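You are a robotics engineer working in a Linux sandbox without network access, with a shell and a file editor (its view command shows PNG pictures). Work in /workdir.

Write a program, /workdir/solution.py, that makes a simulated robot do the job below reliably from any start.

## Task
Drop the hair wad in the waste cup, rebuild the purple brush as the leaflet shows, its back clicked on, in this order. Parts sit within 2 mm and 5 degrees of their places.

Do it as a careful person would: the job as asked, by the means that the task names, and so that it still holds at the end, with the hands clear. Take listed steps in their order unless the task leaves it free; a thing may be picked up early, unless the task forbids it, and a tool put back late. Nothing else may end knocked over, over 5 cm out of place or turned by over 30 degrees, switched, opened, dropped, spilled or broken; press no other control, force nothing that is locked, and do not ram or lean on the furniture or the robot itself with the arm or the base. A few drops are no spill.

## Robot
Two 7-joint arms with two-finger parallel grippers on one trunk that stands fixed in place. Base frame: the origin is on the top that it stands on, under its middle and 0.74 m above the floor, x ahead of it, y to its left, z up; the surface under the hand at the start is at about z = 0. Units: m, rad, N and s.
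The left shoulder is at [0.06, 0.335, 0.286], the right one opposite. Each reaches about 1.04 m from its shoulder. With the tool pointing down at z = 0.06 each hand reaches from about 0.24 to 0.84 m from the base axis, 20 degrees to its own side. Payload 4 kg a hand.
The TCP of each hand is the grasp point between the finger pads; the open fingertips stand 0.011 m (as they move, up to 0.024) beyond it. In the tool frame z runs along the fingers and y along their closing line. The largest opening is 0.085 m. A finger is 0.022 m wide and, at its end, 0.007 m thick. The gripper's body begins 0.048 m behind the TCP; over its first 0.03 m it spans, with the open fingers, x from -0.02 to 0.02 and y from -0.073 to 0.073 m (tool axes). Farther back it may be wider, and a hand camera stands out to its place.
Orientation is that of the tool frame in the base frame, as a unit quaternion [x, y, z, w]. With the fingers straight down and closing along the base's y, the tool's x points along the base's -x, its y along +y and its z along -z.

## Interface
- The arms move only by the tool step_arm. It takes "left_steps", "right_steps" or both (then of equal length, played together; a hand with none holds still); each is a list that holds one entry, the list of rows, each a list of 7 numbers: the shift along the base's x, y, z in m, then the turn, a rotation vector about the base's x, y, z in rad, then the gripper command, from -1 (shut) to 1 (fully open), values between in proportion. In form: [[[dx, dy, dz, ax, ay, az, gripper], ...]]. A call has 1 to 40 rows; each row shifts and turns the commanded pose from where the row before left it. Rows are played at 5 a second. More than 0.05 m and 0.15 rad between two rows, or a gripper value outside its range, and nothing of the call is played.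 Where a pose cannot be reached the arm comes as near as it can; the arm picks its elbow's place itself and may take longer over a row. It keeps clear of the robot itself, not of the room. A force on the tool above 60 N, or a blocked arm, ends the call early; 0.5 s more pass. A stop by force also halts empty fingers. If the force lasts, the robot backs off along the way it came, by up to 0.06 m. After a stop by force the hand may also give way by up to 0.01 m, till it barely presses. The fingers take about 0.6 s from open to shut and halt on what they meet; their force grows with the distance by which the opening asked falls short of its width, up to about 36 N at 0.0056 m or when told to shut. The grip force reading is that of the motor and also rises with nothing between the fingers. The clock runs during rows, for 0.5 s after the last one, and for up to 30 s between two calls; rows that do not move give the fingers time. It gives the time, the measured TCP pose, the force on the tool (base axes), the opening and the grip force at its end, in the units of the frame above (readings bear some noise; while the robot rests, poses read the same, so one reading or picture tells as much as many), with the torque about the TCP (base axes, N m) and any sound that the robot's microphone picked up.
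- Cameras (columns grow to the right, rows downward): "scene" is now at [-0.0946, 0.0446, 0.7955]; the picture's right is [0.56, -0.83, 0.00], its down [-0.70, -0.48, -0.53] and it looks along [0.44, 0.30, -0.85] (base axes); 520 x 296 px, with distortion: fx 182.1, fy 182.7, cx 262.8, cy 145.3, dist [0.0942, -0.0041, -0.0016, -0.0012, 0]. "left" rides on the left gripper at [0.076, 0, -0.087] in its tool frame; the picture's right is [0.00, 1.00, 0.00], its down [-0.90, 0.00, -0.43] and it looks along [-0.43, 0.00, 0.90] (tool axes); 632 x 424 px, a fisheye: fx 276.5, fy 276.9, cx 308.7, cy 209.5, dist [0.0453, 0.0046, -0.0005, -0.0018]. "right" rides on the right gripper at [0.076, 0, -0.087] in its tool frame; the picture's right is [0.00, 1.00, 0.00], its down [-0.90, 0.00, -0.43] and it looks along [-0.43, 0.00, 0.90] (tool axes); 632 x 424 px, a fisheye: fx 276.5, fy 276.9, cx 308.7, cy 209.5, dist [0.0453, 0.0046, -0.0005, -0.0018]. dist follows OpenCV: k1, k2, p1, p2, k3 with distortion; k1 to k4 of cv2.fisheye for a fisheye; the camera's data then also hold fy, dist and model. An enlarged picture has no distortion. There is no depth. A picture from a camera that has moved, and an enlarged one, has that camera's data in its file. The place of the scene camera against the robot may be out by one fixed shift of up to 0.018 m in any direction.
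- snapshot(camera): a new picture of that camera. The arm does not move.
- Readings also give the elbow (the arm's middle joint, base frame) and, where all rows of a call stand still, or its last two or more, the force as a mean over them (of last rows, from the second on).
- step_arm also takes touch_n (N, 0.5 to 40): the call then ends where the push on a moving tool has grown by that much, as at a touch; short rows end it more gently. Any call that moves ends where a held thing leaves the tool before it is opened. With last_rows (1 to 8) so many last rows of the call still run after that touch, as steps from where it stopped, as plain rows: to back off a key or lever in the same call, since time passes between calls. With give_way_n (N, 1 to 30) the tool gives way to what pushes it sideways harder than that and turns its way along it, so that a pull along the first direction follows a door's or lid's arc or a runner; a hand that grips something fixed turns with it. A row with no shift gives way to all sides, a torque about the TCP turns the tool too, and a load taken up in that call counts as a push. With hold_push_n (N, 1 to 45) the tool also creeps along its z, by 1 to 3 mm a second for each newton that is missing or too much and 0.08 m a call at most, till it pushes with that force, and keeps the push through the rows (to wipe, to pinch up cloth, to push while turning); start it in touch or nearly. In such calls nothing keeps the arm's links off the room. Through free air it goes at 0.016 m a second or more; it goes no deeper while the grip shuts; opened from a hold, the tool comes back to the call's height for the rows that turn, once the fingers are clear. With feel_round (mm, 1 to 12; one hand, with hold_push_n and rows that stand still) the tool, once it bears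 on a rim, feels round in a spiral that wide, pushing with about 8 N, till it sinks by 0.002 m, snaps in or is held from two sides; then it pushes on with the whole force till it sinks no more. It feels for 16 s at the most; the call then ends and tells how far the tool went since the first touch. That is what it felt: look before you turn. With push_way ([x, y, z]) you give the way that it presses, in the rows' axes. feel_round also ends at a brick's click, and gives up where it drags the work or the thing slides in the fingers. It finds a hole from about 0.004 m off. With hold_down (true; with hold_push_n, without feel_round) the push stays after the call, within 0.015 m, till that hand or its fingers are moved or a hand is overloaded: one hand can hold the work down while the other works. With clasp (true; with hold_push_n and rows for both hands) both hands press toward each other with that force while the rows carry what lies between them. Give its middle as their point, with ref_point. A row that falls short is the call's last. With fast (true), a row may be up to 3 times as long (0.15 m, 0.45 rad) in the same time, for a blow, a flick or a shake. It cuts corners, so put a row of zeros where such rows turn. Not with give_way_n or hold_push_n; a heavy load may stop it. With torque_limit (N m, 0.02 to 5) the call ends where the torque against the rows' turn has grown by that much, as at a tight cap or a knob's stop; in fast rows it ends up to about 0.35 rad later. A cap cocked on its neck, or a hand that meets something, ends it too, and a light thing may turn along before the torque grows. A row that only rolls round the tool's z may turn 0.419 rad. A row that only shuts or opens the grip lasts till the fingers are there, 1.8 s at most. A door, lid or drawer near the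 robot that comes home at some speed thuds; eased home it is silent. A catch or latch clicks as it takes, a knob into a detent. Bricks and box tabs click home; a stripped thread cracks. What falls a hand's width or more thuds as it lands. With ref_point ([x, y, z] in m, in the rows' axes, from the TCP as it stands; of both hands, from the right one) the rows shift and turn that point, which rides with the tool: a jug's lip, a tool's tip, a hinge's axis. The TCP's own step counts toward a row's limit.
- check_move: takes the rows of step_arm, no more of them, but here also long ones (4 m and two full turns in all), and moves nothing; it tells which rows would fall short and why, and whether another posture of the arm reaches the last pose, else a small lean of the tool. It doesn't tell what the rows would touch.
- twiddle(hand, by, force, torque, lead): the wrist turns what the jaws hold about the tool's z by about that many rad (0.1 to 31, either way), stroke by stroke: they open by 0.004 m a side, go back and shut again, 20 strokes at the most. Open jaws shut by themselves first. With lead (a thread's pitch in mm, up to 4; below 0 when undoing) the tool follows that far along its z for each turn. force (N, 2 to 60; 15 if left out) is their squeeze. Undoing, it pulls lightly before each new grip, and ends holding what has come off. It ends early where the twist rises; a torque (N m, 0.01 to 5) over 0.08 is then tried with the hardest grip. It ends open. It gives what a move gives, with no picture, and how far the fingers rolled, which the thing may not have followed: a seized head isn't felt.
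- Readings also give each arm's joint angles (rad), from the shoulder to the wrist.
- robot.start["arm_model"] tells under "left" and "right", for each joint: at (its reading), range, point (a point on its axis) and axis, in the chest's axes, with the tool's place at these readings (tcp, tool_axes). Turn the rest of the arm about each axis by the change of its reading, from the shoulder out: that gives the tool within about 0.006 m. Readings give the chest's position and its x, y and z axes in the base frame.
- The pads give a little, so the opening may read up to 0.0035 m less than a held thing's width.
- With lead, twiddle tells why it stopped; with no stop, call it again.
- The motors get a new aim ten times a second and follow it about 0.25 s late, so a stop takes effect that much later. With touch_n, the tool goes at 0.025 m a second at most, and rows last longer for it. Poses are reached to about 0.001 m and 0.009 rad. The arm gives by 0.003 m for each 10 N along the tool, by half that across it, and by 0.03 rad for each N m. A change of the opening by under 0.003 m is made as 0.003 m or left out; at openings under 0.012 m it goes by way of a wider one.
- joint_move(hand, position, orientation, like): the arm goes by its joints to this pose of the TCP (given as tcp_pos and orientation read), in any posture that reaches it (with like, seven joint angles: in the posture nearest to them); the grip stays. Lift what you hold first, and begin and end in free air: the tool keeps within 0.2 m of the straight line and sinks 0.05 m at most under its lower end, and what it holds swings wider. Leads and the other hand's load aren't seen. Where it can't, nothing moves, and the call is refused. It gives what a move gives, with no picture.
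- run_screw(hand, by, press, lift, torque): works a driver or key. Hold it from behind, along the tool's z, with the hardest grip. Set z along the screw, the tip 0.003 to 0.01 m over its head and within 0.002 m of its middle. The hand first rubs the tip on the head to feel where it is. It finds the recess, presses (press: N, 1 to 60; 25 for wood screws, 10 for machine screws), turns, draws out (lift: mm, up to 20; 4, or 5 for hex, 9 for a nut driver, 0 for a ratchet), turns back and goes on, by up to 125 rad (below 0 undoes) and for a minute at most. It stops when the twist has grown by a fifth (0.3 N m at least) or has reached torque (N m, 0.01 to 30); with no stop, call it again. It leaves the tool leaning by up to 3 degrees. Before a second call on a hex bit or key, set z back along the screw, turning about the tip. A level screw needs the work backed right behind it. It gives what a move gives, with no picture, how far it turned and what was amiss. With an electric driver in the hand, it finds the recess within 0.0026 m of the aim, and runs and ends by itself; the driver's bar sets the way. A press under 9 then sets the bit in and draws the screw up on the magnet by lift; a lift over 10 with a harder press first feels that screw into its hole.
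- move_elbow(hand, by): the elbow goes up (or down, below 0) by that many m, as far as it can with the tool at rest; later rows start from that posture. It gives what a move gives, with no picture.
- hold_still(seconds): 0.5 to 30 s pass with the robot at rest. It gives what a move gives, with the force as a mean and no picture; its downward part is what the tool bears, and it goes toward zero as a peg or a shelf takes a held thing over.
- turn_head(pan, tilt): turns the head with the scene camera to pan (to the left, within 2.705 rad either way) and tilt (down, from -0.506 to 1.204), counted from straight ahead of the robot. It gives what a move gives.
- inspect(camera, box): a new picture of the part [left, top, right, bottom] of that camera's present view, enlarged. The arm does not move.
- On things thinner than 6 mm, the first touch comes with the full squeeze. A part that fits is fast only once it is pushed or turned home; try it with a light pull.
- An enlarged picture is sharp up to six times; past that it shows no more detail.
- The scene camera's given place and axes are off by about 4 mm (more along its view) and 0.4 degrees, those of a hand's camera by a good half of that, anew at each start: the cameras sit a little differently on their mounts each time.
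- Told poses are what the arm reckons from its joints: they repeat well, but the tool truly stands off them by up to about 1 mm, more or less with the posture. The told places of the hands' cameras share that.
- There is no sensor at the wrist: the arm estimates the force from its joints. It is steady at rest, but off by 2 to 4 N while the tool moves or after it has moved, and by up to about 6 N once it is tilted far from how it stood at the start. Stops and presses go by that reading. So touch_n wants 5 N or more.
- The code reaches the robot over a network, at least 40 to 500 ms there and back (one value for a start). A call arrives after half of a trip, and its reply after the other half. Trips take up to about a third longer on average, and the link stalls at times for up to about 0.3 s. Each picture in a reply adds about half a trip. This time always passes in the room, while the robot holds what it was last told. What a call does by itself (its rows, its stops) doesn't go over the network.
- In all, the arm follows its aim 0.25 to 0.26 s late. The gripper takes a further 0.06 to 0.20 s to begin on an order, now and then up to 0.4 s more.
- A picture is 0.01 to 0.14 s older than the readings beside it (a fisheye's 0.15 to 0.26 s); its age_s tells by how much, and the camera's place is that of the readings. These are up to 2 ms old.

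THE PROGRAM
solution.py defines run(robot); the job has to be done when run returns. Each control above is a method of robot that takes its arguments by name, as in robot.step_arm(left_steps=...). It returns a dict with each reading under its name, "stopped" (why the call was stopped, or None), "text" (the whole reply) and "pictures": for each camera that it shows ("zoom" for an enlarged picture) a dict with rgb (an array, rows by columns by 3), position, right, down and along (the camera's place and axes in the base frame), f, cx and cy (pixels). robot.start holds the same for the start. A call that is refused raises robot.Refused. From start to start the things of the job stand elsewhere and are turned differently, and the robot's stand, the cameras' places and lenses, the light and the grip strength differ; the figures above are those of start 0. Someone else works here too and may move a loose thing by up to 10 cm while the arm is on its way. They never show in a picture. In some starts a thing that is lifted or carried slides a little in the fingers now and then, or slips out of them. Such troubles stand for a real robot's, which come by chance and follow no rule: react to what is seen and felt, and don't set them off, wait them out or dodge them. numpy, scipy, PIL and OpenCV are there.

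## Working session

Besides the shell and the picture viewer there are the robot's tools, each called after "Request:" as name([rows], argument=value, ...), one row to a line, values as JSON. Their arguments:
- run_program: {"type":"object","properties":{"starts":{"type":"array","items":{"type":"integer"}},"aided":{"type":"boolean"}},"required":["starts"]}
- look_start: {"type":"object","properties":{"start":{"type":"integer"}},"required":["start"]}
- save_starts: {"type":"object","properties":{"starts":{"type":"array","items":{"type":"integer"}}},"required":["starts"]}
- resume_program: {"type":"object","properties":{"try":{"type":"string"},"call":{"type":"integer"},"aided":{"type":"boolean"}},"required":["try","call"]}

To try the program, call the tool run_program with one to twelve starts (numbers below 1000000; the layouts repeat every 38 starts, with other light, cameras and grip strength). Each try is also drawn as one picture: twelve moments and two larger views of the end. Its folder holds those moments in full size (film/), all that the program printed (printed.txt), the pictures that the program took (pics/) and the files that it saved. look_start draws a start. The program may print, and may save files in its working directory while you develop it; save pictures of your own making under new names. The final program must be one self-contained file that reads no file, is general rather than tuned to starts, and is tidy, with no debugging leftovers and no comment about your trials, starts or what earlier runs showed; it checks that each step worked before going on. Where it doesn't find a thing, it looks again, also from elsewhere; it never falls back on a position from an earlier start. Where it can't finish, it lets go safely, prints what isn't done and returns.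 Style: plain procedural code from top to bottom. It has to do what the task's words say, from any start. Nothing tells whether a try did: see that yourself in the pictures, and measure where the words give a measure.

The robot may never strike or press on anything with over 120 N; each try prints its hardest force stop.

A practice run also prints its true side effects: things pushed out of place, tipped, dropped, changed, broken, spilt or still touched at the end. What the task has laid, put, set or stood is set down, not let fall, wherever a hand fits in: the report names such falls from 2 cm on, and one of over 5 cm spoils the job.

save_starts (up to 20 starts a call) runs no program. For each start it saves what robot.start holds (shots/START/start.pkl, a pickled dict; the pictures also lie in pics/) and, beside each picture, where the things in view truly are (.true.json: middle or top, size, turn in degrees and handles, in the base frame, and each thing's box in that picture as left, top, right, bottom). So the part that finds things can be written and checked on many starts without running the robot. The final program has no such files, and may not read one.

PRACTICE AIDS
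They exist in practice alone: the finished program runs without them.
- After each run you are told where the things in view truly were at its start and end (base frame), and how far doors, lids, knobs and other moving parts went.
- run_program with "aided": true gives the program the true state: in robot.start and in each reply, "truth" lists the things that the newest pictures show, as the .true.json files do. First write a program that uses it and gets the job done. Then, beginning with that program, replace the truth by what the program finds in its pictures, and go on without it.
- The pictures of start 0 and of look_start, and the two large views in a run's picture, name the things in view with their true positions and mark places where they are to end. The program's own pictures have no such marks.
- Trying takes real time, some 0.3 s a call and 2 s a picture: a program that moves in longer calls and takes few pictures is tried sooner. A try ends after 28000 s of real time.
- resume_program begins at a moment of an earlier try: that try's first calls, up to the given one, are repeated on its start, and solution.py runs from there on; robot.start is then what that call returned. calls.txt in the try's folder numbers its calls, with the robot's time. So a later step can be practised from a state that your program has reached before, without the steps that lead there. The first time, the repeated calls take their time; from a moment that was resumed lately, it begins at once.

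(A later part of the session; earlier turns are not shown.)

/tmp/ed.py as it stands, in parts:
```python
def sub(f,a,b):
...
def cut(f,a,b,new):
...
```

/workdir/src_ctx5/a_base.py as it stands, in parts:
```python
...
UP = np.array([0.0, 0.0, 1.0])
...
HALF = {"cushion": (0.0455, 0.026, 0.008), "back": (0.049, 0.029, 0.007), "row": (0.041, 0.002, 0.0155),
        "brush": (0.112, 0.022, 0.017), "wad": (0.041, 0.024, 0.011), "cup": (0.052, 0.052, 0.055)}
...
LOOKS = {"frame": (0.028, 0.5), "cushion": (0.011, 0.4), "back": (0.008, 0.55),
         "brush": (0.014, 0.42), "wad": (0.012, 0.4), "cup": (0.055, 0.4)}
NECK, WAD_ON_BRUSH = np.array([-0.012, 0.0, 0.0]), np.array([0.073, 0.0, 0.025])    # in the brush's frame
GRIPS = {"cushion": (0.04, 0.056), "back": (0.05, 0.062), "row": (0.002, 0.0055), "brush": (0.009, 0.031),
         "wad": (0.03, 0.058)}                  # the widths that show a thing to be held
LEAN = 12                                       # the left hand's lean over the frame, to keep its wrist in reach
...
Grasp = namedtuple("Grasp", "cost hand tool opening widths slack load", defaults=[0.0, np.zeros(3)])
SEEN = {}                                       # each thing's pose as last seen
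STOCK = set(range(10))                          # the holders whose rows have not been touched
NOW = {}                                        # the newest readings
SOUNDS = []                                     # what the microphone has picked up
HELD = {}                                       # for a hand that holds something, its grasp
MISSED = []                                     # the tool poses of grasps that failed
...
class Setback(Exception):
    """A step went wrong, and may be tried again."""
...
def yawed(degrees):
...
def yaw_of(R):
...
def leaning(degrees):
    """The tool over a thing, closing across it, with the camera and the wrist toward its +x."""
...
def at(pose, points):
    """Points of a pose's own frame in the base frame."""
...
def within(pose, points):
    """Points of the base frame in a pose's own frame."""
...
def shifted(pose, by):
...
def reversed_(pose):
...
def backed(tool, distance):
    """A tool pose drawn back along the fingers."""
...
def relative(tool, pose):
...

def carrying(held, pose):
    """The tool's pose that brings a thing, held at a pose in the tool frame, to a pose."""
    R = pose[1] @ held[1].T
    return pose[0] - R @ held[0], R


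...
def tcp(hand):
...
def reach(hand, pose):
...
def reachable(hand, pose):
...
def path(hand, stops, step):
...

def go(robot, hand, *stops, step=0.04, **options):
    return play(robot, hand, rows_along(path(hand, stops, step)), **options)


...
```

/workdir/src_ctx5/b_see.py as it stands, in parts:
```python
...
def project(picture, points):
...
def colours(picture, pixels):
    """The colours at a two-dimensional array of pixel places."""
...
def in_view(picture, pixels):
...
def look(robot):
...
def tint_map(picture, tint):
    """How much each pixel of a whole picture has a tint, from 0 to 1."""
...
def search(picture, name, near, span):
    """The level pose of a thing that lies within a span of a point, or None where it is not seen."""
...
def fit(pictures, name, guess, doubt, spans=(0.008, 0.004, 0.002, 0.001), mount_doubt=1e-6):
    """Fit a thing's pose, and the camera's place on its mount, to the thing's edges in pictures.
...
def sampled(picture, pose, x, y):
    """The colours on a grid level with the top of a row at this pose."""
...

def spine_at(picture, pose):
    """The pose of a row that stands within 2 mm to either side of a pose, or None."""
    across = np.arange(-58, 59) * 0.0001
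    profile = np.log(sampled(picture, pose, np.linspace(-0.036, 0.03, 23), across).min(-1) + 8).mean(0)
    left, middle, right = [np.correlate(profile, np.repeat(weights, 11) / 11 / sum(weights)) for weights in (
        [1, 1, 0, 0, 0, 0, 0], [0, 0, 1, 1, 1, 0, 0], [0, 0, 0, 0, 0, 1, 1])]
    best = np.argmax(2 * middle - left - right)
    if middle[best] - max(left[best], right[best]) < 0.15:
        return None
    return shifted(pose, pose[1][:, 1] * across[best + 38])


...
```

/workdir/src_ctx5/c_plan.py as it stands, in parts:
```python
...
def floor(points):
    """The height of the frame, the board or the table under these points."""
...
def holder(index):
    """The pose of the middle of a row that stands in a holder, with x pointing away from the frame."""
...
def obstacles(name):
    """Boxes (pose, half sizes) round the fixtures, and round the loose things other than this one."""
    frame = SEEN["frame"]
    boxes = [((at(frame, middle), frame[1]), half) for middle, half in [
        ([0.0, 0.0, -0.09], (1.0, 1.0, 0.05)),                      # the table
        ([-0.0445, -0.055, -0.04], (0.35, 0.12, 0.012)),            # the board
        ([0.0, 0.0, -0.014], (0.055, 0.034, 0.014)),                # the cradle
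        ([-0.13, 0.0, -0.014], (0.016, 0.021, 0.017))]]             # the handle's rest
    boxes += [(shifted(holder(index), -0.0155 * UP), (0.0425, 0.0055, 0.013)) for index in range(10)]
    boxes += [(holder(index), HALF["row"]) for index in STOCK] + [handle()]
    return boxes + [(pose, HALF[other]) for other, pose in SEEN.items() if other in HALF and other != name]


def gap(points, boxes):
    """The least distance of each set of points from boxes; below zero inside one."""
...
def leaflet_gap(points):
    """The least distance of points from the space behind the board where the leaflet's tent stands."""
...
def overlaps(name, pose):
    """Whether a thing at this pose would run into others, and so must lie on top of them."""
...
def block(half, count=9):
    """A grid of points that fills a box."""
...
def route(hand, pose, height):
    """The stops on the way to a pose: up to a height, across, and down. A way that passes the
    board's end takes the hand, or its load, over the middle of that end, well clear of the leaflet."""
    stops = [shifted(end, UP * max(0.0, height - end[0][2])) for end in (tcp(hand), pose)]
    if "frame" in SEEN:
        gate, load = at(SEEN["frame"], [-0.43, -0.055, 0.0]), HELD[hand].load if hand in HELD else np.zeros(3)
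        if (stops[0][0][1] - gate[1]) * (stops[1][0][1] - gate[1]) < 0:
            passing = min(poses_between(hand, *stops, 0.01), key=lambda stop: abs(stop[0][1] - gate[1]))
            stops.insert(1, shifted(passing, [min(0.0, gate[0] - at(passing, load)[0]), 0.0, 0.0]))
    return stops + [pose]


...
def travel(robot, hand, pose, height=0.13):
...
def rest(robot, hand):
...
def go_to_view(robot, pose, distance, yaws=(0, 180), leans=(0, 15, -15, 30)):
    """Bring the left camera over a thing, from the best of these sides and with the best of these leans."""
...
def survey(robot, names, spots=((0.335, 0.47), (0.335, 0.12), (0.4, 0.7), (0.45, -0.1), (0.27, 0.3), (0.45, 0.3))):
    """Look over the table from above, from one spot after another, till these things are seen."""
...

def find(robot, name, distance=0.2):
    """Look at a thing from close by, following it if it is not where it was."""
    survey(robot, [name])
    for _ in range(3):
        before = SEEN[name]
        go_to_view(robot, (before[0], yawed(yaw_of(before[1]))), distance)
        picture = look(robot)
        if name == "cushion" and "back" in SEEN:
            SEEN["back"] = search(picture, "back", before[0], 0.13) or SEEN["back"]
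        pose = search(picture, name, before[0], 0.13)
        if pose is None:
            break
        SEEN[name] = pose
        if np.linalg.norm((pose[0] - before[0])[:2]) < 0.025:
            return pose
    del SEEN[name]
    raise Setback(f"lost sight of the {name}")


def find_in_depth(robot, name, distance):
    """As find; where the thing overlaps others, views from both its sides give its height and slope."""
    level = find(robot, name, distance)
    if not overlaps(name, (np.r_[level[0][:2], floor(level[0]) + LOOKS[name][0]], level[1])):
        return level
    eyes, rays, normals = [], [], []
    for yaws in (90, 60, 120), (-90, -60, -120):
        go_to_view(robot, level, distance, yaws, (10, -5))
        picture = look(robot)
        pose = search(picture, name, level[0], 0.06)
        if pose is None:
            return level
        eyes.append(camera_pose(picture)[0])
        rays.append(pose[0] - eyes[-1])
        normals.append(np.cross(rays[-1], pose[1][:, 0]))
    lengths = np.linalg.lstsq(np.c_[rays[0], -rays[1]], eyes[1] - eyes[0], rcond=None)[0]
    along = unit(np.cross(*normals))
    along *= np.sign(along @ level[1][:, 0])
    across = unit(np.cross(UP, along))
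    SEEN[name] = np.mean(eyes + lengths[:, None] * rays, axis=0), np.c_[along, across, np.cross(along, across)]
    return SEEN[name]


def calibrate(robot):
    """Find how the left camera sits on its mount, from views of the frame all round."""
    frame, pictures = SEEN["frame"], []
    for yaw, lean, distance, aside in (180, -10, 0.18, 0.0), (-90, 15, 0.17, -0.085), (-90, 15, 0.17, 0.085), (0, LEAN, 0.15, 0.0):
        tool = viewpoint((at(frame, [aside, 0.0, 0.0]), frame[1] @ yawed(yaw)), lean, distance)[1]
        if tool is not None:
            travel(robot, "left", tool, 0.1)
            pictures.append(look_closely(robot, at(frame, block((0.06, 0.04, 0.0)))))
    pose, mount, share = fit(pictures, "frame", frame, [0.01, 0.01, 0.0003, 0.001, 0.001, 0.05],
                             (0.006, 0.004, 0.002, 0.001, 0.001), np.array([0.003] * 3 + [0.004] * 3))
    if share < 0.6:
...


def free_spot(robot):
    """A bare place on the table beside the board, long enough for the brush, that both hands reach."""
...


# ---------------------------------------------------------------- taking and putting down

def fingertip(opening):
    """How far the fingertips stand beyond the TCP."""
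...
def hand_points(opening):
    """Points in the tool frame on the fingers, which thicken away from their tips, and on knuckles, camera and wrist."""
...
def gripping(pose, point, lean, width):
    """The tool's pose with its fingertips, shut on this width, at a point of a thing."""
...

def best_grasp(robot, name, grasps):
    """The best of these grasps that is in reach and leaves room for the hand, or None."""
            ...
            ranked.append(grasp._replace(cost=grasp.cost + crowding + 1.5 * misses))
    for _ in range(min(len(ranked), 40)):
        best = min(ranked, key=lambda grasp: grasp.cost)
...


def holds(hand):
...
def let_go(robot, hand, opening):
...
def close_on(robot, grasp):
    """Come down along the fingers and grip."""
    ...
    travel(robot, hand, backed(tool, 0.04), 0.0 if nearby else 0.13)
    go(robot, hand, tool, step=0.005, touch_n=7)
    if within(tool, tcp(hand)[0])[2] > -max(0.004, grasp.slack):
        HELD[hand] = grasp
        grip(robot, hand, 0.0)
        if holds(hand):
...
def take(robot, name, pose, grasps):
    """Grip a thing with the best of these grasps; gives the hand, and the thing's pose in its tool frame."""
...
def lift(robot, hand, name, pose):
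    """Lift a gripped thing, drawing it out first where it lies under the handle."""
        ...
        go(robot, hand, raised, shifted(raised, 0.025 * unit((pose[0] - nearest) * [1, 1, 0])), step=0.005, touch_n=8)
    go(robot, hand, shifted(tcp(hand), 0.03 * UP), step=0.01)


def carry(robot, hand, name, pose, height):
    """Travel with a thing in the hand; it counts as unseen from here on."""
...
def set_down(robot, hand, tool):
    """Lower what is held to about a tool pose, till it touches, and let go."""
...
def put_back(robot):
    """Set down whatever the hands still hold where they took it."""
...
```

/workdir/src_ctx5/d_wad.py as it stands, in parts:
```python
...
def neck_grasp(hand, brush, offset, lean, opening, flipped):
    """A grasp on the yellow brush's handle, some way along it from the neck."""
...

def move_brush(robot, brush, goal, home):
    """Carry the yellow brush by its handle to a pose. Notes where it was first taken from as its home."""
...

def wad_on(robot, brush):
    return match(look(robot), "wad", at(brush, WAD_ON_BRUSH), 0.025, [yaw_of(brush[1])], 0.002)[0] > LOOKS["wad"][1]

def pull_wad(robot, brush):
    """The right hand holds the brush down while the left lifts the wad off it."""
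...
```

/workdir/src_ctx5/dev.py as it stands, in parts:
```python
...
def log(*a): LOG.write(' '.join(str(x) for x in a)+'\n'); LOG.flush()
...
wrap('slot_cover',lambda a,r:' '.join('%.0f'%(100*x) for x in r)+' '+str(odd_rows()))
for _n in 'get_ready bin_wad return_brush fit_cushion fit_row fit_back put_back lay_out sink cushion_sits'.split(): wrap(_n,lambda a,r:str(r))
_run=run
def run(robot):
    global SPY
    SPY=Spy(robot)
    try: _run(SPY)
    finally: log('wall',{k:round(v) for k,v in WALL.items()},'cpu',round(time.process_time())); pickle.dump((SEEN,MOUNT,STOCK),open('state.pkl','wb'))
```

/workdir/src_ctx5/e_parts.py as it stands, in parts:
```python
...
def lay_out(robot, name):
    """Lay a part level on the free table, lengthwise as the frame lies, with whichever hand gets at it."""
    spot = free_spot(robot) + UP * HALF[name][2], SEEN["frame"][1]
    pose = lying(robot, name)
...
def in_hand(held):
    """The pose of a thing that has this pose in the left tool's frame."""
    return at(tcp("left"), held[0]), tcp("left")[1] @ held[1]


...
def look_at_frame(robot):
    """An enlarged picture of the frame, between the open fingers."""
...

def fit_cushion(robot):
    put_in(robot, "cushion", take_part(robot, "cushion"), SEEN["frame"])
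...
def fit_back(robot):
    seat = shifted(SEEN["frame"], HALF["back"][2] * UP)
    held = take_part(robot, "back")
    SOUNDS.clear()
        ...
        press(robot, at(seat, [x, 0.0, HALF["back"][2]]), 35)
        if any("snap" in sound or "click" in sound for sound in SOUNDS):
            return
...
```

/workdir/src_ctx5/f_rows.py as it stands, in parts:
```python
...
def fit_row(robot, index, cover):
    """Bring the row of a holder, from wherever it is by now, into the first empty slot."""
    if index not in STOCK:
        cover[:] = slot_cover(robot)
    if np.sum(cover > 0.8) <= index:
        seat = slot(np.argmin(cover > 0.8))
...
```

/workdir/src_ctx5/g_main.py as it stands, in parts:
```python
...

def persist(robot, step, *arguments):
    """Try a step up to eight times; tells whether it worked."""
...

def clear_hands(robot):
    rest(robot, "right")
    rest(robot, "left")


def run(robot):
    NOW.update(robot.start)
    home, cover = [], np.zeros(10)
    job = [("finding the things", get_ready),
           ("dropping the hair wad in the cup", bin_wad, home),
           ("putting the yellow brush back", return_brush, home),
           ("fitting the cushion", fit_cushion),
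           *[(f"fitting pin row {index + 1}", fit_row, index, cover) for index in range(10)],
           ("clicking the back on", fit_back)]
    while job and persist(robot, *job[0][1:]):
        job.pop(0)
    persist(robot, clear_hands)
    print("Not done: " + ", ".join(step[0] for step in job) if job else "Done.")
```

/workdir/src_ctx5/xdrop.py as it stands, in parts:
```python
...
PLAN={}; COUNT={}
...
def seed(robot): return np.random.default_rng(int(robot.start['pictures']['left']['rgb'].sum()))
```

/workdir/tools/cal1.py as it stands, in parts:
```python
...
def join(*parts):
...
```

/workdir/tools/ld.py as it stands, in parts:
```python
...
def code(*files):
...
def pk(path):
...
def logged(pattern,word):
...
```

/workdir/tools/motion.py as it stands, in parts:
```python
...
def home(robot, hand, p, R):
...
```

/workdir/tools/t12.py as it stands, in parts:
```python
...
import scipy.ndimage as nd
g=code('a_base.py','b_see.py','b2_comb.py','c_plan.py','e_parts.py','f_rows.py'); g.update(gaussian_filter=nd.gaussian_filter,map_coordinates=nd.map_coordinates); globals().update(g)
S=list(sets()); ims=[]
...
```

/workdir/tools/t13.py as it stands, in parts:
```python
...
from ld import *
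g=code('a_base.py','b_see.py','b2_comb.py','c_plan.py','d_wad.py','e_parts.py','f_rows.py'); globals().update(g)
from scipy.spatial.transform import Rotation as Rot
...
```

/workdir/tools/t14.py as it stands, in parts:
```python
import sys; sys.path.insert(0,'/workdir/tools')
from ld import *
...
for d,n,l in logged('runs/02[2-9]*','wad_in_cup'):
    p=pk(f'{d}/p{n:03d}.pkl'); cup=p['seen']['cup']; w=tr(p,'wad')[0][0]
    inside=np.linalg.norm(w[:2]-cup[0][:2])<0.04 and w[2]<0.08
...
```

```bash
cd /workdir; python3 - <<'E'
import sys; sys.path.insert(0,'tools')
from ed import *
# ---- base
sub('a_base.py','''         "wad": (0.03, 0.058)}  ''','''         "wad": (0.012, 0.058)} ''')
sub('a_base.py','''GRIPS = {''','''BRUSH = [([0.06, 0.0, 0.0], (0.052, 0.024, 0.017)), ([-0.052, 0.0, -0.006], (0.06, 0.015, 0.008))]    # head and handle
GRIPS = {''')
# ---- plan
sub('c_plan.py','''    return boxes + [(pose, HALF[other]) for other, pose in SEEN.items() if other in HALF and other != name]
''','''    for other in set(SEEN) - {name, "frame"}:
        for middle, half in BRUSH if other == "brush" else [(np.zeros(3), HALF[other])]:
            boxes.append(((at(SEEN[other], middle), SEEN[other][1]), half))
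    return boxes
''')
sub('c_plan.py','''        if (stops[0][0][1] - gate[1]) * (stops[1][0][1] - gate[1]) < 0:''','''        if (stops[0][0][1] > gate[1] + 0.1) != (stops[1][0][1] > gate[1] + 0.1):''')
cut('c_plan.py','def find(robot, name, distance=0.2):','def find_in_depth','''def find(robot, name, distance=0.2):
    """Look at a thing from close by, following it if it is not where it was."""
    for _ in range(4):
        survey(robot, [name])
        before = SEEN.pop(name)
        go_to_view(robot, (before[0], yawed(yaw_of(before[1]))), distance)
        picture = look(robot)
        if name == "cushion" and "back" in SEEN:
            SEEN["back"] = search(picture, "back", before[0], 0.13) or SEEN["back"]
        pose = search(picture, name, before[0], 0.13)
        if pose is not None:
            SEEN[name] = pose
            if np.linalg.norm((pose[0] - before[0])[:2]) < 0.025:
                return pose
    raise Setback(f"lost sight of the {name}")


''')
sub('c_plan.py','''    frame, pictures = SEEN["frame"], []
''','''    survey(robot, ["frame"])
    frame, pictures = SEEN["frame"], []
''')
sub('c_plan.py','''    """Find how the left camera sits on its mount, from views of the frame all round."""''','''    """Find the empty frame's exact place, and how the left camera sits on its mount, from views all round."""''')
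cut('c_plan.py','def free_spot(robot):','# ---------------------------------------------------------------- taking','''def free_spot(robot, name):
    """A place for a thing on the bare table beside the board, long enough for the brush, that both hands reach."""
    beside = at(SEEN["frame"], [-0.5, -0.18, 0.0]) * [1, 1, 0]
    rest(robot, "right")
    travel(robot, "left", (beside + [-0.03, 0.03, 0.27], leaning(0)))
    picture = look(robot)
    for x, y in sorted(product(np.arange(-4, 5) * 0.02, np.arange(-10, 2) * 0.02), key=np.linalg.norm):
        spot = beside + [x, y, 0.0]
        area = spot + block((0.13, 0.07, 0.0), 30)
        pixels = project(picture, area)[None].astype(np.float32)
        littered = cv2.remap(tint_map(picture, "litter"), pixels, None, cv2.INTER_LINEAR) * in_view(picture, pixels)
        if name in SEEN:
            littered *= gap(area[:, None], [(SEEN[name], HALF[name])]) > 0.03
        far_end = spot + [0.08, 0.0, 0.05], leaning(0)
        if littered.mean() < 0.004 and not floor(area).any() and reachable("left", far_end):
            return spot
    raise Setback("no free place on the table")


''')
cut('c_plan.py','def best_grasp(','    for _ in range(min(len(ranked), 40)):','''def swept(opening, width):
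    """Points in the tool frame that the hand passes as it comes down open and shuts to a width; each with
    the way in which it is then taken out, along the fingers or straight up."""
    return np.concatenate([hand_points(opening) - [0.0, 0.0, back] for back in (0.008, 0.02, 0.035)]
                          + [hand_points(narrower) for narrower in np.linspace(opening, width, 5)])


def best_grasp(robot, name, grasps):
    """The best of these grasps that is in reach and leaves room for the hand, or None."""
    grasps = [grasp for grasp in grasps if all(reachable(grasp.hand, backed(grasp.tool, back)) for back in (0.0, 0.04))]
    shapes = {sizes: swept(*sizes) for sizes in {(grasp.opening, grasp.widths[0]) for grasp in grasps}}
    boxes, ranked = obstacles(name), []
    for grasp in grasps:
        points = at(backed(grasp.tool, grasp.slack), shapes[grasp.opening, grasp.widths[0]])
        room = gap(points, boxes)
        misses = sum(np.abs(at(grasp.tool, 0.04 * np.eye(3)) - at(tool, 0.04 * np.eye(3))).max() < 0.015 for tool in MISSED)
        if room > 0.001:
            crowding = 500 * max(0.0, 0.008 - room) + 200 * max(0.0, -leaflet_gap(points))
            ranked.append(grasp._replace(cost=grasp.cost + crowding + 1.5 * misses))
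''')
sub('c_plan.py','''    """Points in the tool frame that the hand passes as it comes down open and shuts to a width; each with
    the way in which it is then taken out, along the fingers or straight up."""''','''    """Points in the tool frame that the hand passes as it comes down open and shuts to a width."""''')
sub('c_plan.py','''    go(robot, hand, tool, step=0.005, touch_n=7)
    if within(tool, tcp(hand)[0])[2] > -max(0.004, grasp.slack):
        HELD[hand] = grasp
''','''    touched = not go(robot, hand, tool, step=0.005, touch_n=7)
    if within(tool, tcp(hand)[0])[2] > -max(0.004, grasp.slack):
        growth = fingertip(np.mean(grasp.widths)) - fingertip(grasp.opening) - 0.0015
        if touched and growth > 0.001:
            go(robot, hand, backed(tcp(hand), growth))
        HELD[hand] = grasp
''')
sub('e_parts.py','spot = free_spot(robot) +','spot = free_spot(robot, name) +')
sub('f_rows.py','spot = free_spot(robot)','spot = free_spot(robot, "row")')
E
git diff --no-index --stat src_ctx5 src | tail -3; cat tools/t11.py | head -30; cat tools/t12.py | head -40
```

```text
import sys,time; sys.path.insert(0,'tools')
from t9 import *
import scipy.ndimage as nd
g=code('a_base.py','b_see.py','b2_comb.py','c_plan.py','e_parts.py','f_rows.py'); g.update(gaussian_filter=nd.gaussian_filter,map_coordinates=nd.map_coordinates); globals().update(g)
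S=list(sets()); ims=[]
for i in eval(sys.argv[1]):
    d,n,l,ps=S[i]; SEEN.update(ps[-1]['seen']); near=np.array(eval(l[l.index('['):l.index(']')+1])); p=ps[-1]; MOUNT[p['hand']]=p['mount']
    rows=[r for q in ps[::-1] for r in tr(q,'pin row')]
    standing=[k for k in range(10) if any(np.linalg.norm(c-holder(k)[0])<0.004 and t<3 for c,y,t in rows)]
    known=[(at(holder(k),block((0.041,0.002,0.009),2)+[0,0,0.009]),UP) for k in standing]+[(at(SEEN['frame'],block((0.049,0.029,0.004),2)+[0,0,0.004]),SEEN['frame'][1][:,0])]
    t0=time.time(); pose,s1,s2,first=loose_row(ps,near,known); out='%2d %.1fs s %.2f %.2f'%(i,time.time()-t0,s1,s2)
    for q in first,pose:
        c=at(q,[0,0,-.0155]); T=min(rows,key=lambda r:np.linalg.norm(r[0]-c))
        out+=' | d%s yaw %.0f tilt %.0f'%(np.round((c-T[0])@q[1]*1000,1),(yaw_of(q[1])-T[1]+90)%180-90,tilt_of(q[1])-T[2])
    print(out,'T',T[2],flush=True)
    for p in ps:
        im=bright(p['rgb']); q=project(p,at(pose,[[.0378,0,-.031],[.041,0,0],[-.041,0,0],[-.0378,0,-.031]]))
        cv2.polylines(im,[np.int32(q*16)],False,(0,255,0),1,cv2.LINE_AA,4); u,v=np.clip(np.int32(q.mean(0)),150,482); ims.append(im[v-150:v+150,u-150:u+150])
tile(ims,6,w=300)
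import sys,time; sys.path.insert(0,'tools')
from t9 import *
import scipy.ndimage as nd
g=code('a_base.py','b_see.py','b2_comb.py','c_plan.py','e_parts.py','f_rows.py'); g.update(gaussian_filter=nd.gaussian_filter,map_coordinates=nd.map_coordinates); globals().update(g)
S=list(sets()); ims=[]
for i in eval(sys.argv[1]):
    d,n,l,ps=S[i]; SEEN.update(ps[-1]['seen']); near=np.array(eval(l[l.index('['):l.index(']')+1])); p=ps[-1]; MOUNT[p['hand']]=p['mount']
    rows=[r for q in ps[::-1] for r in tr(q,'pin row')]
    standing=[k for k in range(10) if any(np.linalg.norm(c-holder(k)[0])<0.004 and t<3 for c,y,t in rows)]
    if i==17: standing.remove(2)
    known=[(at(holder(k),block((0.041,0.002,0.009),2)+[0,0,0.009]),UP) for k in standing]+[(at(SEEN['frame'],block((0.049,0.029,0.004),2)+[0,0,0.004]),SEEN['frame'][1][:,0])]
    out=[]
    for j in range(1+max(1,i%4)):
        pose,s1=loose_row(ps,near,known); c=pose[0]; T=min(rows,key=lambda r:np.linalg.norm(r[0]-c))
        out.append('%.2f(%.0f,%.0f/%d)'%(s1,1000*np.linalg.norm(c-T[0]),tilt_of(pose[1]),T[2])); known.append((at(pose,block((.045,.003,.019),2)),pose[1][:,2]))
    print(i,*out,flush=True)bash: git: command not found
```

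```bash
cd /workdir; python3 - <<'E'
import sys; sys.path.insert(0,'tools')
from ed import *
sub('c_plan.py','''    go(robot, hand, shifted(tcp(hand), 0.03 * UP), step=0.01)


def carry''','''    if not go(robot, hand, shifted(tcp(hand), 0.03 * UP), step=0.005, touch_n=10):
        MISSED.append(HELD[hand].tool)
        raise Setback(f"the {name} did not come up")


def carry''')
cut('d_wad.py','def move_brush(','def wad_on(','''def bring_brush(robot, goal, home, leeway):
    """Get the yellow brush to lie within a leeway of a pose, and give its pose as then seen.
    Notes where it was first taken from as its home."""
    for moved in False, True:
        brush = find_in_depth(robot, "brush", 0.26)
        ends = [[-0.08, 0.0, 0.0], [0.08, 0.0, 0.0]]
        if np.linalg.norm(at(brush, ends) - at(goal, ends), axis=1).max() < leeway:
            return brush
        if not moved:
            ways = product(np.arange(-8, 3) * 0.01, (0, 15, -15), (0.05, 0.036), (False, True))
            _, held = take(robot, "brush", brush, [neck_grasp("left", brush, *way) for way in ways])
            home[:] = home or [brush]
            there = carrying(held, goal)
            lift(robot, "left", "brush", brush)
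            carry(robot, "left", "brush", shifted(there, 0.03 * UP), 0.095)
            set_down(robot, "left", there)
            SEEN["brush"] = goal
    raise Setback("the yellow brush does not lie where it was put")


''')
cut('d_wad.py','def pull_wad(',None,'''def heard(*words):
    return any(word in sound for word in words for sound in SOUNDS)


def pull_wad(robot, brush):
    """The right hand holds the brush down while the left lifts the wad off it."""
    travel(robot, "left", (at(brush, [0.12, 0.02, 0.15]), leaning(0)))
    close_on(robot, neck_grasp("right", brush, 0.0, 25, 0.05, True))
    try:
        tool = gripping(brush, WAD_ON_BRUSH * [1, 1, 0] + 0.014 * UP, 0, 0.049)
        close_on(robot, Grasp(0, "left", tool, 0.085, GRIPS["wad"]))
        go(robot, "left", shifted(tool, 0.07 * UP), step=0.005)
        if not (heard("pop") or holds("right")):
            set_down(robot, "left", tool)
            raise Setback("the brush came along with the wad")
        HELD["left"] = HELD["left"]._replace(tool=shifted(tool, [0.0, -0.07, -0.022]))
    finally:
        let_go(robot, "right", 0.05)
        rest(robot, "right")


def strip_brush(robot, home):
    """Lay the yellow brush on the free table, where both hands reach it, and pull the wad off."""
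    if not heard("pop"):
        brush = bring_brush(robot, (free_spot(robot, "brush") + UP * LOOKS["brush"][0], np.eye(3)), home, 0.03)
        if wad_on(robot, brush):
            pull_wad(robot, brush)


def take_loose_wad(robot):
    wad = find_in_depth(robot, "wad", 0.22)
    ways = product((wad, reversed_(wad)), np.arange(-2, 3) * 15, np.arange(-2, 3) * 0.015, (-0.005, 0.005, 0.015), (0.08, 0.068, 0.058))
    take(robot, "wad", wad, [
        Grasp(abs(lean) / 15 + 50 * abs(offset) + 200 * height - 50 * opening, "left",
              gripping(end, [offset, 0, height], lean, 0.049), opening, GRIPS["wad"]) for end, lean, offset, height, opening in ways])
    lift(robot, "left", "wad", wad)


def wad_in_cup(robot):
    """Whether something brown shows in the blue cup's mouth."""
    cup = find(robot, "cup")
    picture, mouth = look(robot), block((0.04, 0.04, 0.0), 40)
    pixels = project(picture, cup[0] + mouth[np.linalg.norm(mouth, axis=1) < 0.04])[None]
    red, _, blue = colours(dict(picture, rgb=cv2.GaussianBlur(picture["rgb"], (0, 0), 1)), pixels)[0].T + 4
    return np.mean(red > 1.1 * blue) > 0.12


def drop_wad(robot):
    carry(robot, "left", "wad", shifted(tcp("left"), 0.01 * UP), 0.0)
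    cup = find(robot, "cup", 0.22)
    R = tcp("left")[1]
    tool = np.r_[(cup[0] - R @ HELD["left"].load)[:2], floor(cup[0]) + 0.078], R
    carry(robot, "left", "wad", shifted(tool, 0.03 * UP), 0.12)
    go(robot, "left", tool, step=0.005, touch_n=6)
    let_go(robot, "left", 0.065)


def bin_wad(robot):
    """Get the wad, from the left hand or from wherever it lies, into the cup."""
    if "left" not in HELD:
        if wad_in_cup(robot):
            return
        take_loose_wad(robot)
    drop_wad(robot)
    if not wad_in_cup(robot):
        raise Setback("the wad is not in the cup")


def return_brush(robot, home):
    """Put the yellow brush back, or as near to its home as the other things now allow."""
    if home:
        shifts = sorted(product(np.arange(-3, 4) * 0.01, np.arange(-3, 4) * 0.01, [0.0]), key=np.linalg.norm)
        bring_brush(robot, min((shifted(home[0], by) for by in shifts), key=lambda goal: overlaps("brush", goal)), home, 0.018)


''')
sub('e_parts.py','''        if any("snap" in sound or "click" in sound for sound in SOUNDS):''','''        if heard("snap", "click"):''')
sub('d_wad.py','''def heard(*words):
    return any(word in sound for word in words for sound in SOUNDS)


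''','')
sub('a_base.py','''def go(robot, hand''','''def heard(*words):
    return any(word in sound for word in words for sound in SOUNDS)


def go(robot, hand''')
sub('e_parts.py','''def fit_cushion(robot):''','''def follow_board(robot):
    """Where the cushion shows that the board has been pushed, move all that is on the board along."""
    before, corners = SEEN["cushion"], block(HALF["cushion"], 2)
    after, _, share = fit([look_at_frame(robot)], "cushion", before, [0.005, 0.005, 0.0002, 0.001, 0.001, 0.02])
    if share > 0.55 and np.abs(at(after, corners) - at(before, corners)).max() > 0.0007:
        SEEN.update(frame=attached(after, relative(before, SEEN["frame"])), cushion=after)


def fit_cushion(robot):''')
sub('a_base.py','''def carrying(held, pose):''','''def attached(tool, held):
    """The pose of a thing that has a pose in the frame of a tool."""
    return at(tool, held[0]), tool[1] @ held[1]


def carrying(held, pose):''')
sub('e_parts.py','''    return at(tcp("left"), held[0]), tcp("left")[1] @ held[1]
''','''    return attached(tcp("left"), held)
''')
sub('e_parts.py','''    seat = shifted(SEEN["frame"], HALF["back"][2] * UP)
    held =''','''    follow_board(robot)
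    seat = shifted(SEEN["frame"], HALF["back"][2] * UP)
    held =''')
sub('f_rows.py','''    if index not in STOCK:
        cover[:]''','''    if index not in STOCK:
        follow_board(robot)
        cover[:]''')
E
cat src/g_main.py | head -5; python3 - <<'E'
import sys; sys.path.insert(0,'/workdir/tools')
from ld import *
globals().update(code('a_base.py','b_see.py','b2_comb.py','c_plan.py'))
# spine_at with wider range
def spine2(picture, pose, n):
    across = np.arange(-38-n, 39+n) * 0.0001
    profile = np.log(sampled(picture, pose, np.linspace(-0.036, 0.03, 23), across).min(-1) + 8).mean(0)
    left, middle, right = [np.correlate(profile, np.repeat(weights, 11) / 11 / sum(weights)) for weights in (
        [1, 1, 0, 0, 0, 0, 0], [0, 0, 1, 1, 1, 0, 0], [0, 0, 0, 0, 0, 1, 1])]
    best = np.argmax(2 * middle - left - right)
    return across[best+38]*1000, middle[best] - max(left[best], right[best]), np.max(middle-np.maximum(left,right))
for d,n,l in logged('runs/024*','spine_at'):
    p=pk(f'{d}/p{n:03d}.pkl'); SEEN.update(p['seen'])
    k=min(range(10),key=lambda k:np.linalg.norm(holder(k)[0][:2]-p['tool'][0][:2]))
    if k%3==0: print(d[5:],k,np.round(spine2(p,holder(k),20),2),np.round(spine2(p,holder(k),70),2),np.round(spine2(p,shifted(holder(k),[0,0.0105,0]),70),2),np.round(spine2(p,shifted(holder(k),[0,-0.0105,0]),70),2))
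E
```

```text
# ---------------------------------------------------------------- the job

def get_ready(robot):
    unfold(robot, "right", (REST["right"], leaning(0)))
    unfold(robot, "left", (np.array([0.335, 0.47, 0.25]), leaning(0)))
024_start10 0 [-0.1   0.78  0.88] [-0.1   0.78  0.88] [2.4  0.1  0.12] [0.2  0.04 0.05]
024_start10 3 [-0.2   0.53  0.62] [-0.2   0.53  0.62] [1.   0.06 0.1 ] [-1.4  -0.    0.02]
024_start10 6 [-0.5   0.57  0.64] [-0.5   0.57  0.64] [1.5  0.03 0.1 ] [-1.3  -0.01  0.02]
024_start10 9 [-0.2   0.56  0.62] [-0.2   0.56  0.62] [1.1  0.   0.05] [-1.5  -0.01  0.02]
024_start14 0 [-0.2   0.72  0.83] [-0.2   0.72  0.83] [2.3  0.08 0.11] [-0.3   0.03  0.03]
024_start14 3 [-0.1   0.72  0.78] [-0.1   0.72  0.78] [2.3  0.03 0.07] [-0.7  -0.    0.01]
024_start14 6 [0.   0.64 0.66] [0.   0.64 0.66] [ 1.8  -0.    0.03] [-1.1  -0.01  0.02]
024_start14 9 [0.2  0.58 0.65] [0.2  0.58 0.65] [ 2.2  -0.01  0.04] [-0.6  -0.    0.02]
024_start17 0 [0.4  0.68 0.76] [0.4  0.68 0.76] [3.6  0.06 0.09] [ 0.2  -0.01  0.01]
024_start17 3 [0.4  0.61 0.66] [0.4  0.61 0.66] [3.1  0.02 0.08] [ 0.1  -0.02  0.01]
024_start17 6 [0.5  0.59 0.62] [0.5  0.59 0.62] [ 2.3  -0.01  0.03] [-0.8   0.    0.03]
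024_start17 9 [0.6  0.53 0.58] [0.6  0.53 0.58] [ 3.   -0.02  0.04] [-0.1  -0.01  0.03]
024_start25 0 [-0.5   0.77  0.86] [-0.5   0.77  0.86] [1.8  0.05 0.06] [-1.7   0.02  0.03]
024_start25 3 [-0.7   0.65  0.72] [-0.7   0.65  0.72] [0.6  0.04 0.07] [-2.5  -0.01  0.02]
024_start25 6 [-0.7   0.54  0.57] [-0.7   0.54  0.57] [ 1.7  -0.01  0.04] [-1.2  -0.01  0.02]
024_start25 9 [-0.9   0.54  0.58] [-0.9   0.54  0.58] [0.6  0.01 0.05] [-2.6  -0.02  0.01]
024_start33 0 [-0.5   0.7   0.77] [-0.5   0.7   0.77] [1.4  0.06 0.08] [-0.7  -0.01  0.01]
024_start33 3 [-0.6   0.61  0.67] [-0.6   0.61  0.67] [1.3  0.03 0.08] [-1.2  -0.02  0.01]
024_start33 6 [-0.7   0.59  0.63] [-0.7   0.59  0.63] [ 2.   -0.    0.03] [-0.9  -0.    0.02]
024_start33 9 [-0.9   0.56  0.62] [-0.9   0.56  0.62] [ 2.5  -0.02  0.04] [-0.4  -0.03  0.06]
024_start4 0 [-0.6   0.71  0.82] [-0.6   0.71  0.82] [2.5  0.04 0.06] [-1.1   0.06  0.07]
024_start4 3 [-0.5   0.63  0.7 ] [-0.5   0.63  0.7 ] [0.7  0.04 0.08] [-2.4   0.    0.03]
024_start4 6 [-0.5   0.53  0.57] [-0.5   0.53  0.57] [-0.1  -0.    0.04] [-3.4  -0.02  0.03]
024_start4 9 [-0.4   0.5   0.57] [-0.4   0.5   0.57] [ 1.2  -0.    0.06] [-2.   -0.01  0.03]
024_start8 0 [-0.2   0.69  0.84] [-0.2   0.69  0.84] [1.5  0.09 0.11] [-1.5   0.03  0.05]
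024_start8 0 [0.8  0.66 0.81] [0.8  0.66 0.81] [3.2  0.07 0.09] [-0.9  -0.    0.01]
024_start8 3 [-0.3   0.59  0.67] [-0.3   0.59  0.67] [0.8  0.06 0.1 ] [-2.4  -0.03  0.01]
024_start8 6 [-0.3   0.6   0.64] [-0.3   0.6   0.64] [ 1.3  -0.01  0.03] [-1.7   0.    0.03]
024_start8 9 [-0.1   0.51  0.59] [-0.1   0.51  0.59] [ 1.   -0.02  0.07] [-1.8  -0.03  0.03]
```

```bash
cd /workdir; grep -h " heard" runs/*/log.txt | awk '{$1="";print}' | sort | uniq -c; python3 - <<'E'
import sys; sys.path.insert(0,'tools')
from ed import *
sub('b_see.py','within 2 mm to either side','within 6 mm to either side')
sub('b_see.py','np.arange(-58, 59) * 0.0001','np.arange(-98, 99) * 0.0001')
sub('b_see.py','right[best]) < 0.15:','right[best]) < 0.22:')
cut('g_main.py','def persist(',None,'''def clear_hands(robot):
    rest(robot, "right")
    rest(robot, "left")


def persist(robot, step, *arguments):
    """Try a step up to eight times; tells whether it worked."""
    MISSED.clear()
    for _ in range(8):
        try:
            step(robot, *arguments)
            return True
        except (Setback, robot.Refused) as setback:
            print(f"{step.__name__}: {setback}")
            put_back(robot)
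    return False


def work(robot, steps):
    """Do steps in their order for as long as they succeed; gives those that are left."""
    while steps and persist(robot, *steps[0][1:]):
        steps = steps[1:]
    return steps


def run(robot):
    NOW.update(robot.start)
    home, cover = [], np.zeros(10)
    cleaning = [("finding the things", get_ready),
                ("taking the hair wad off the yellow brush", strip_brush, home),
                ("dropping the hair wad in the cup", bin_wad)]
    rebuilding = [("measuring the purple frame", calibrate),
                  ("fitting the cushion", fit_cushion),
                  *[(f"fitting pin row {index + 1}", fit_row, index, cover) for index in range(10)],
                  ("clicking the back on", fit_back)]
    undone = work(robot, cleaning)
    untidy = work(robot, [("putting the yellow brush back", return_brush, home)])
    undone = undone + rebuilding if undone else work(robot, rebuilding)
    untidy += work(robot, [("taking the hands away", clear_hands)])
    print("Not done: " + ", ".join(step[0] for step in undone + untidy) if undone or untidy else "Done.")
''')
sub('dev.py',"'get_ready bin_wad return_brush","'get_ready strip_brush bin_wad follow_board return_brush")
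open('src/xa.py','w').write('''def run(robot):
    NOW.update(robot.start); home=[]; r=seed(robot)
    PLAN['w',1]=r.uniform(0.1,0.95)
    k=r.integers(1,3); PLAN['brush',k]=r.uniform(0.15,0.9)
    log(PLAN)
    ok=persist(robot,get_ready) and persist(robot,strip_brush,home) and persist(robot,bin_wad) and persist(robot,return_brush,home) and persist(robot,calibrate)
    persist(robot,clear_hands); print('ok',ok)
''')
E
tools/build.sh g_main.py xdrop.py xa.py dev.py; python3 tools/mock.py 2>&1 | tail -5; python3 tools/t13.py | cut -c1-250
```

```text
     21  heard pop
     11  heard snap
      9  heard thud
get_ready: the views of the frame don't agree
get_ready: the views of the frame don't agree
get_ready: the views of the frame don't agree
get_ready: the views of the frame don't agree
ok False
22 25,62,7 25,62,10 25,58,10 25,54,10 25,50,10 25,46,10 26,43,10 28,39,10 29,35,10 29,30,10 28,26,10 26,23,10 25,19,10 25,15,10 25,12,10 25,8,10 25,4,10 28,2,10 31,0,10 34,-1,10 37,-3,10 37,-3,6 leaflet 0.083
22 37,-3,6 37,-3,10 34,-1,10 31,0,10 28,2,10 25,4,10 25,8,10 25,12,10 25,15,10 25,19,10 26,23,10 28,26,10 29,30,10 29,35,10 28,39,10 26,43,10 25,46,10 25,50,10 25,54,10 25,58,10 25,62,10 25,62,7 leaflet 0.083
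22 18,45,11 18,45,13 18,44,13 20,43,13 21,42,13 23,39,13 25,36,13 26,32,13 26,27,13 25,23,13 24,19,13 21,17,13 19,15,13 18,14,13 16,14,13 16,11,13 16,9,13 16,6,13 16,4,13 16,3,13 16,3,11 16,3,8 leaflet 0.173
27 50,-3,11 50,-3,13 47,-2,13 43,-1,13 40,0,13 37,1,13 33,3,13 30,4,14 30,8,14 30,11,14 30,15,14 30,19,15 30,23,15 30,26,15 30,30,16 30,34,16 30,38,16 31,42,17 31,45,17 31,49,17 31,53,17 31,57,18 31,61,18 31,64,18 31,68,19 31,72,19 31,72,19 leaflet 0
19 32,-36,25 31,-32,24 31,-29,24 30,-25,23 30,-21,22 29,-18,21 28,-14,21 28,-11,20 27,-7,19 26,-3,18 26,0,18 25,4,17 25,8,16 24,12,15 23,15,15 23,19,14 22,23,13 22,23,11 22,23,8 leaflet 0.170
0.015569803706427576 0.007829803706427586
0.015569803706427549 0.007829803706427559
0.015569803706427549 0.007829803706427559
```

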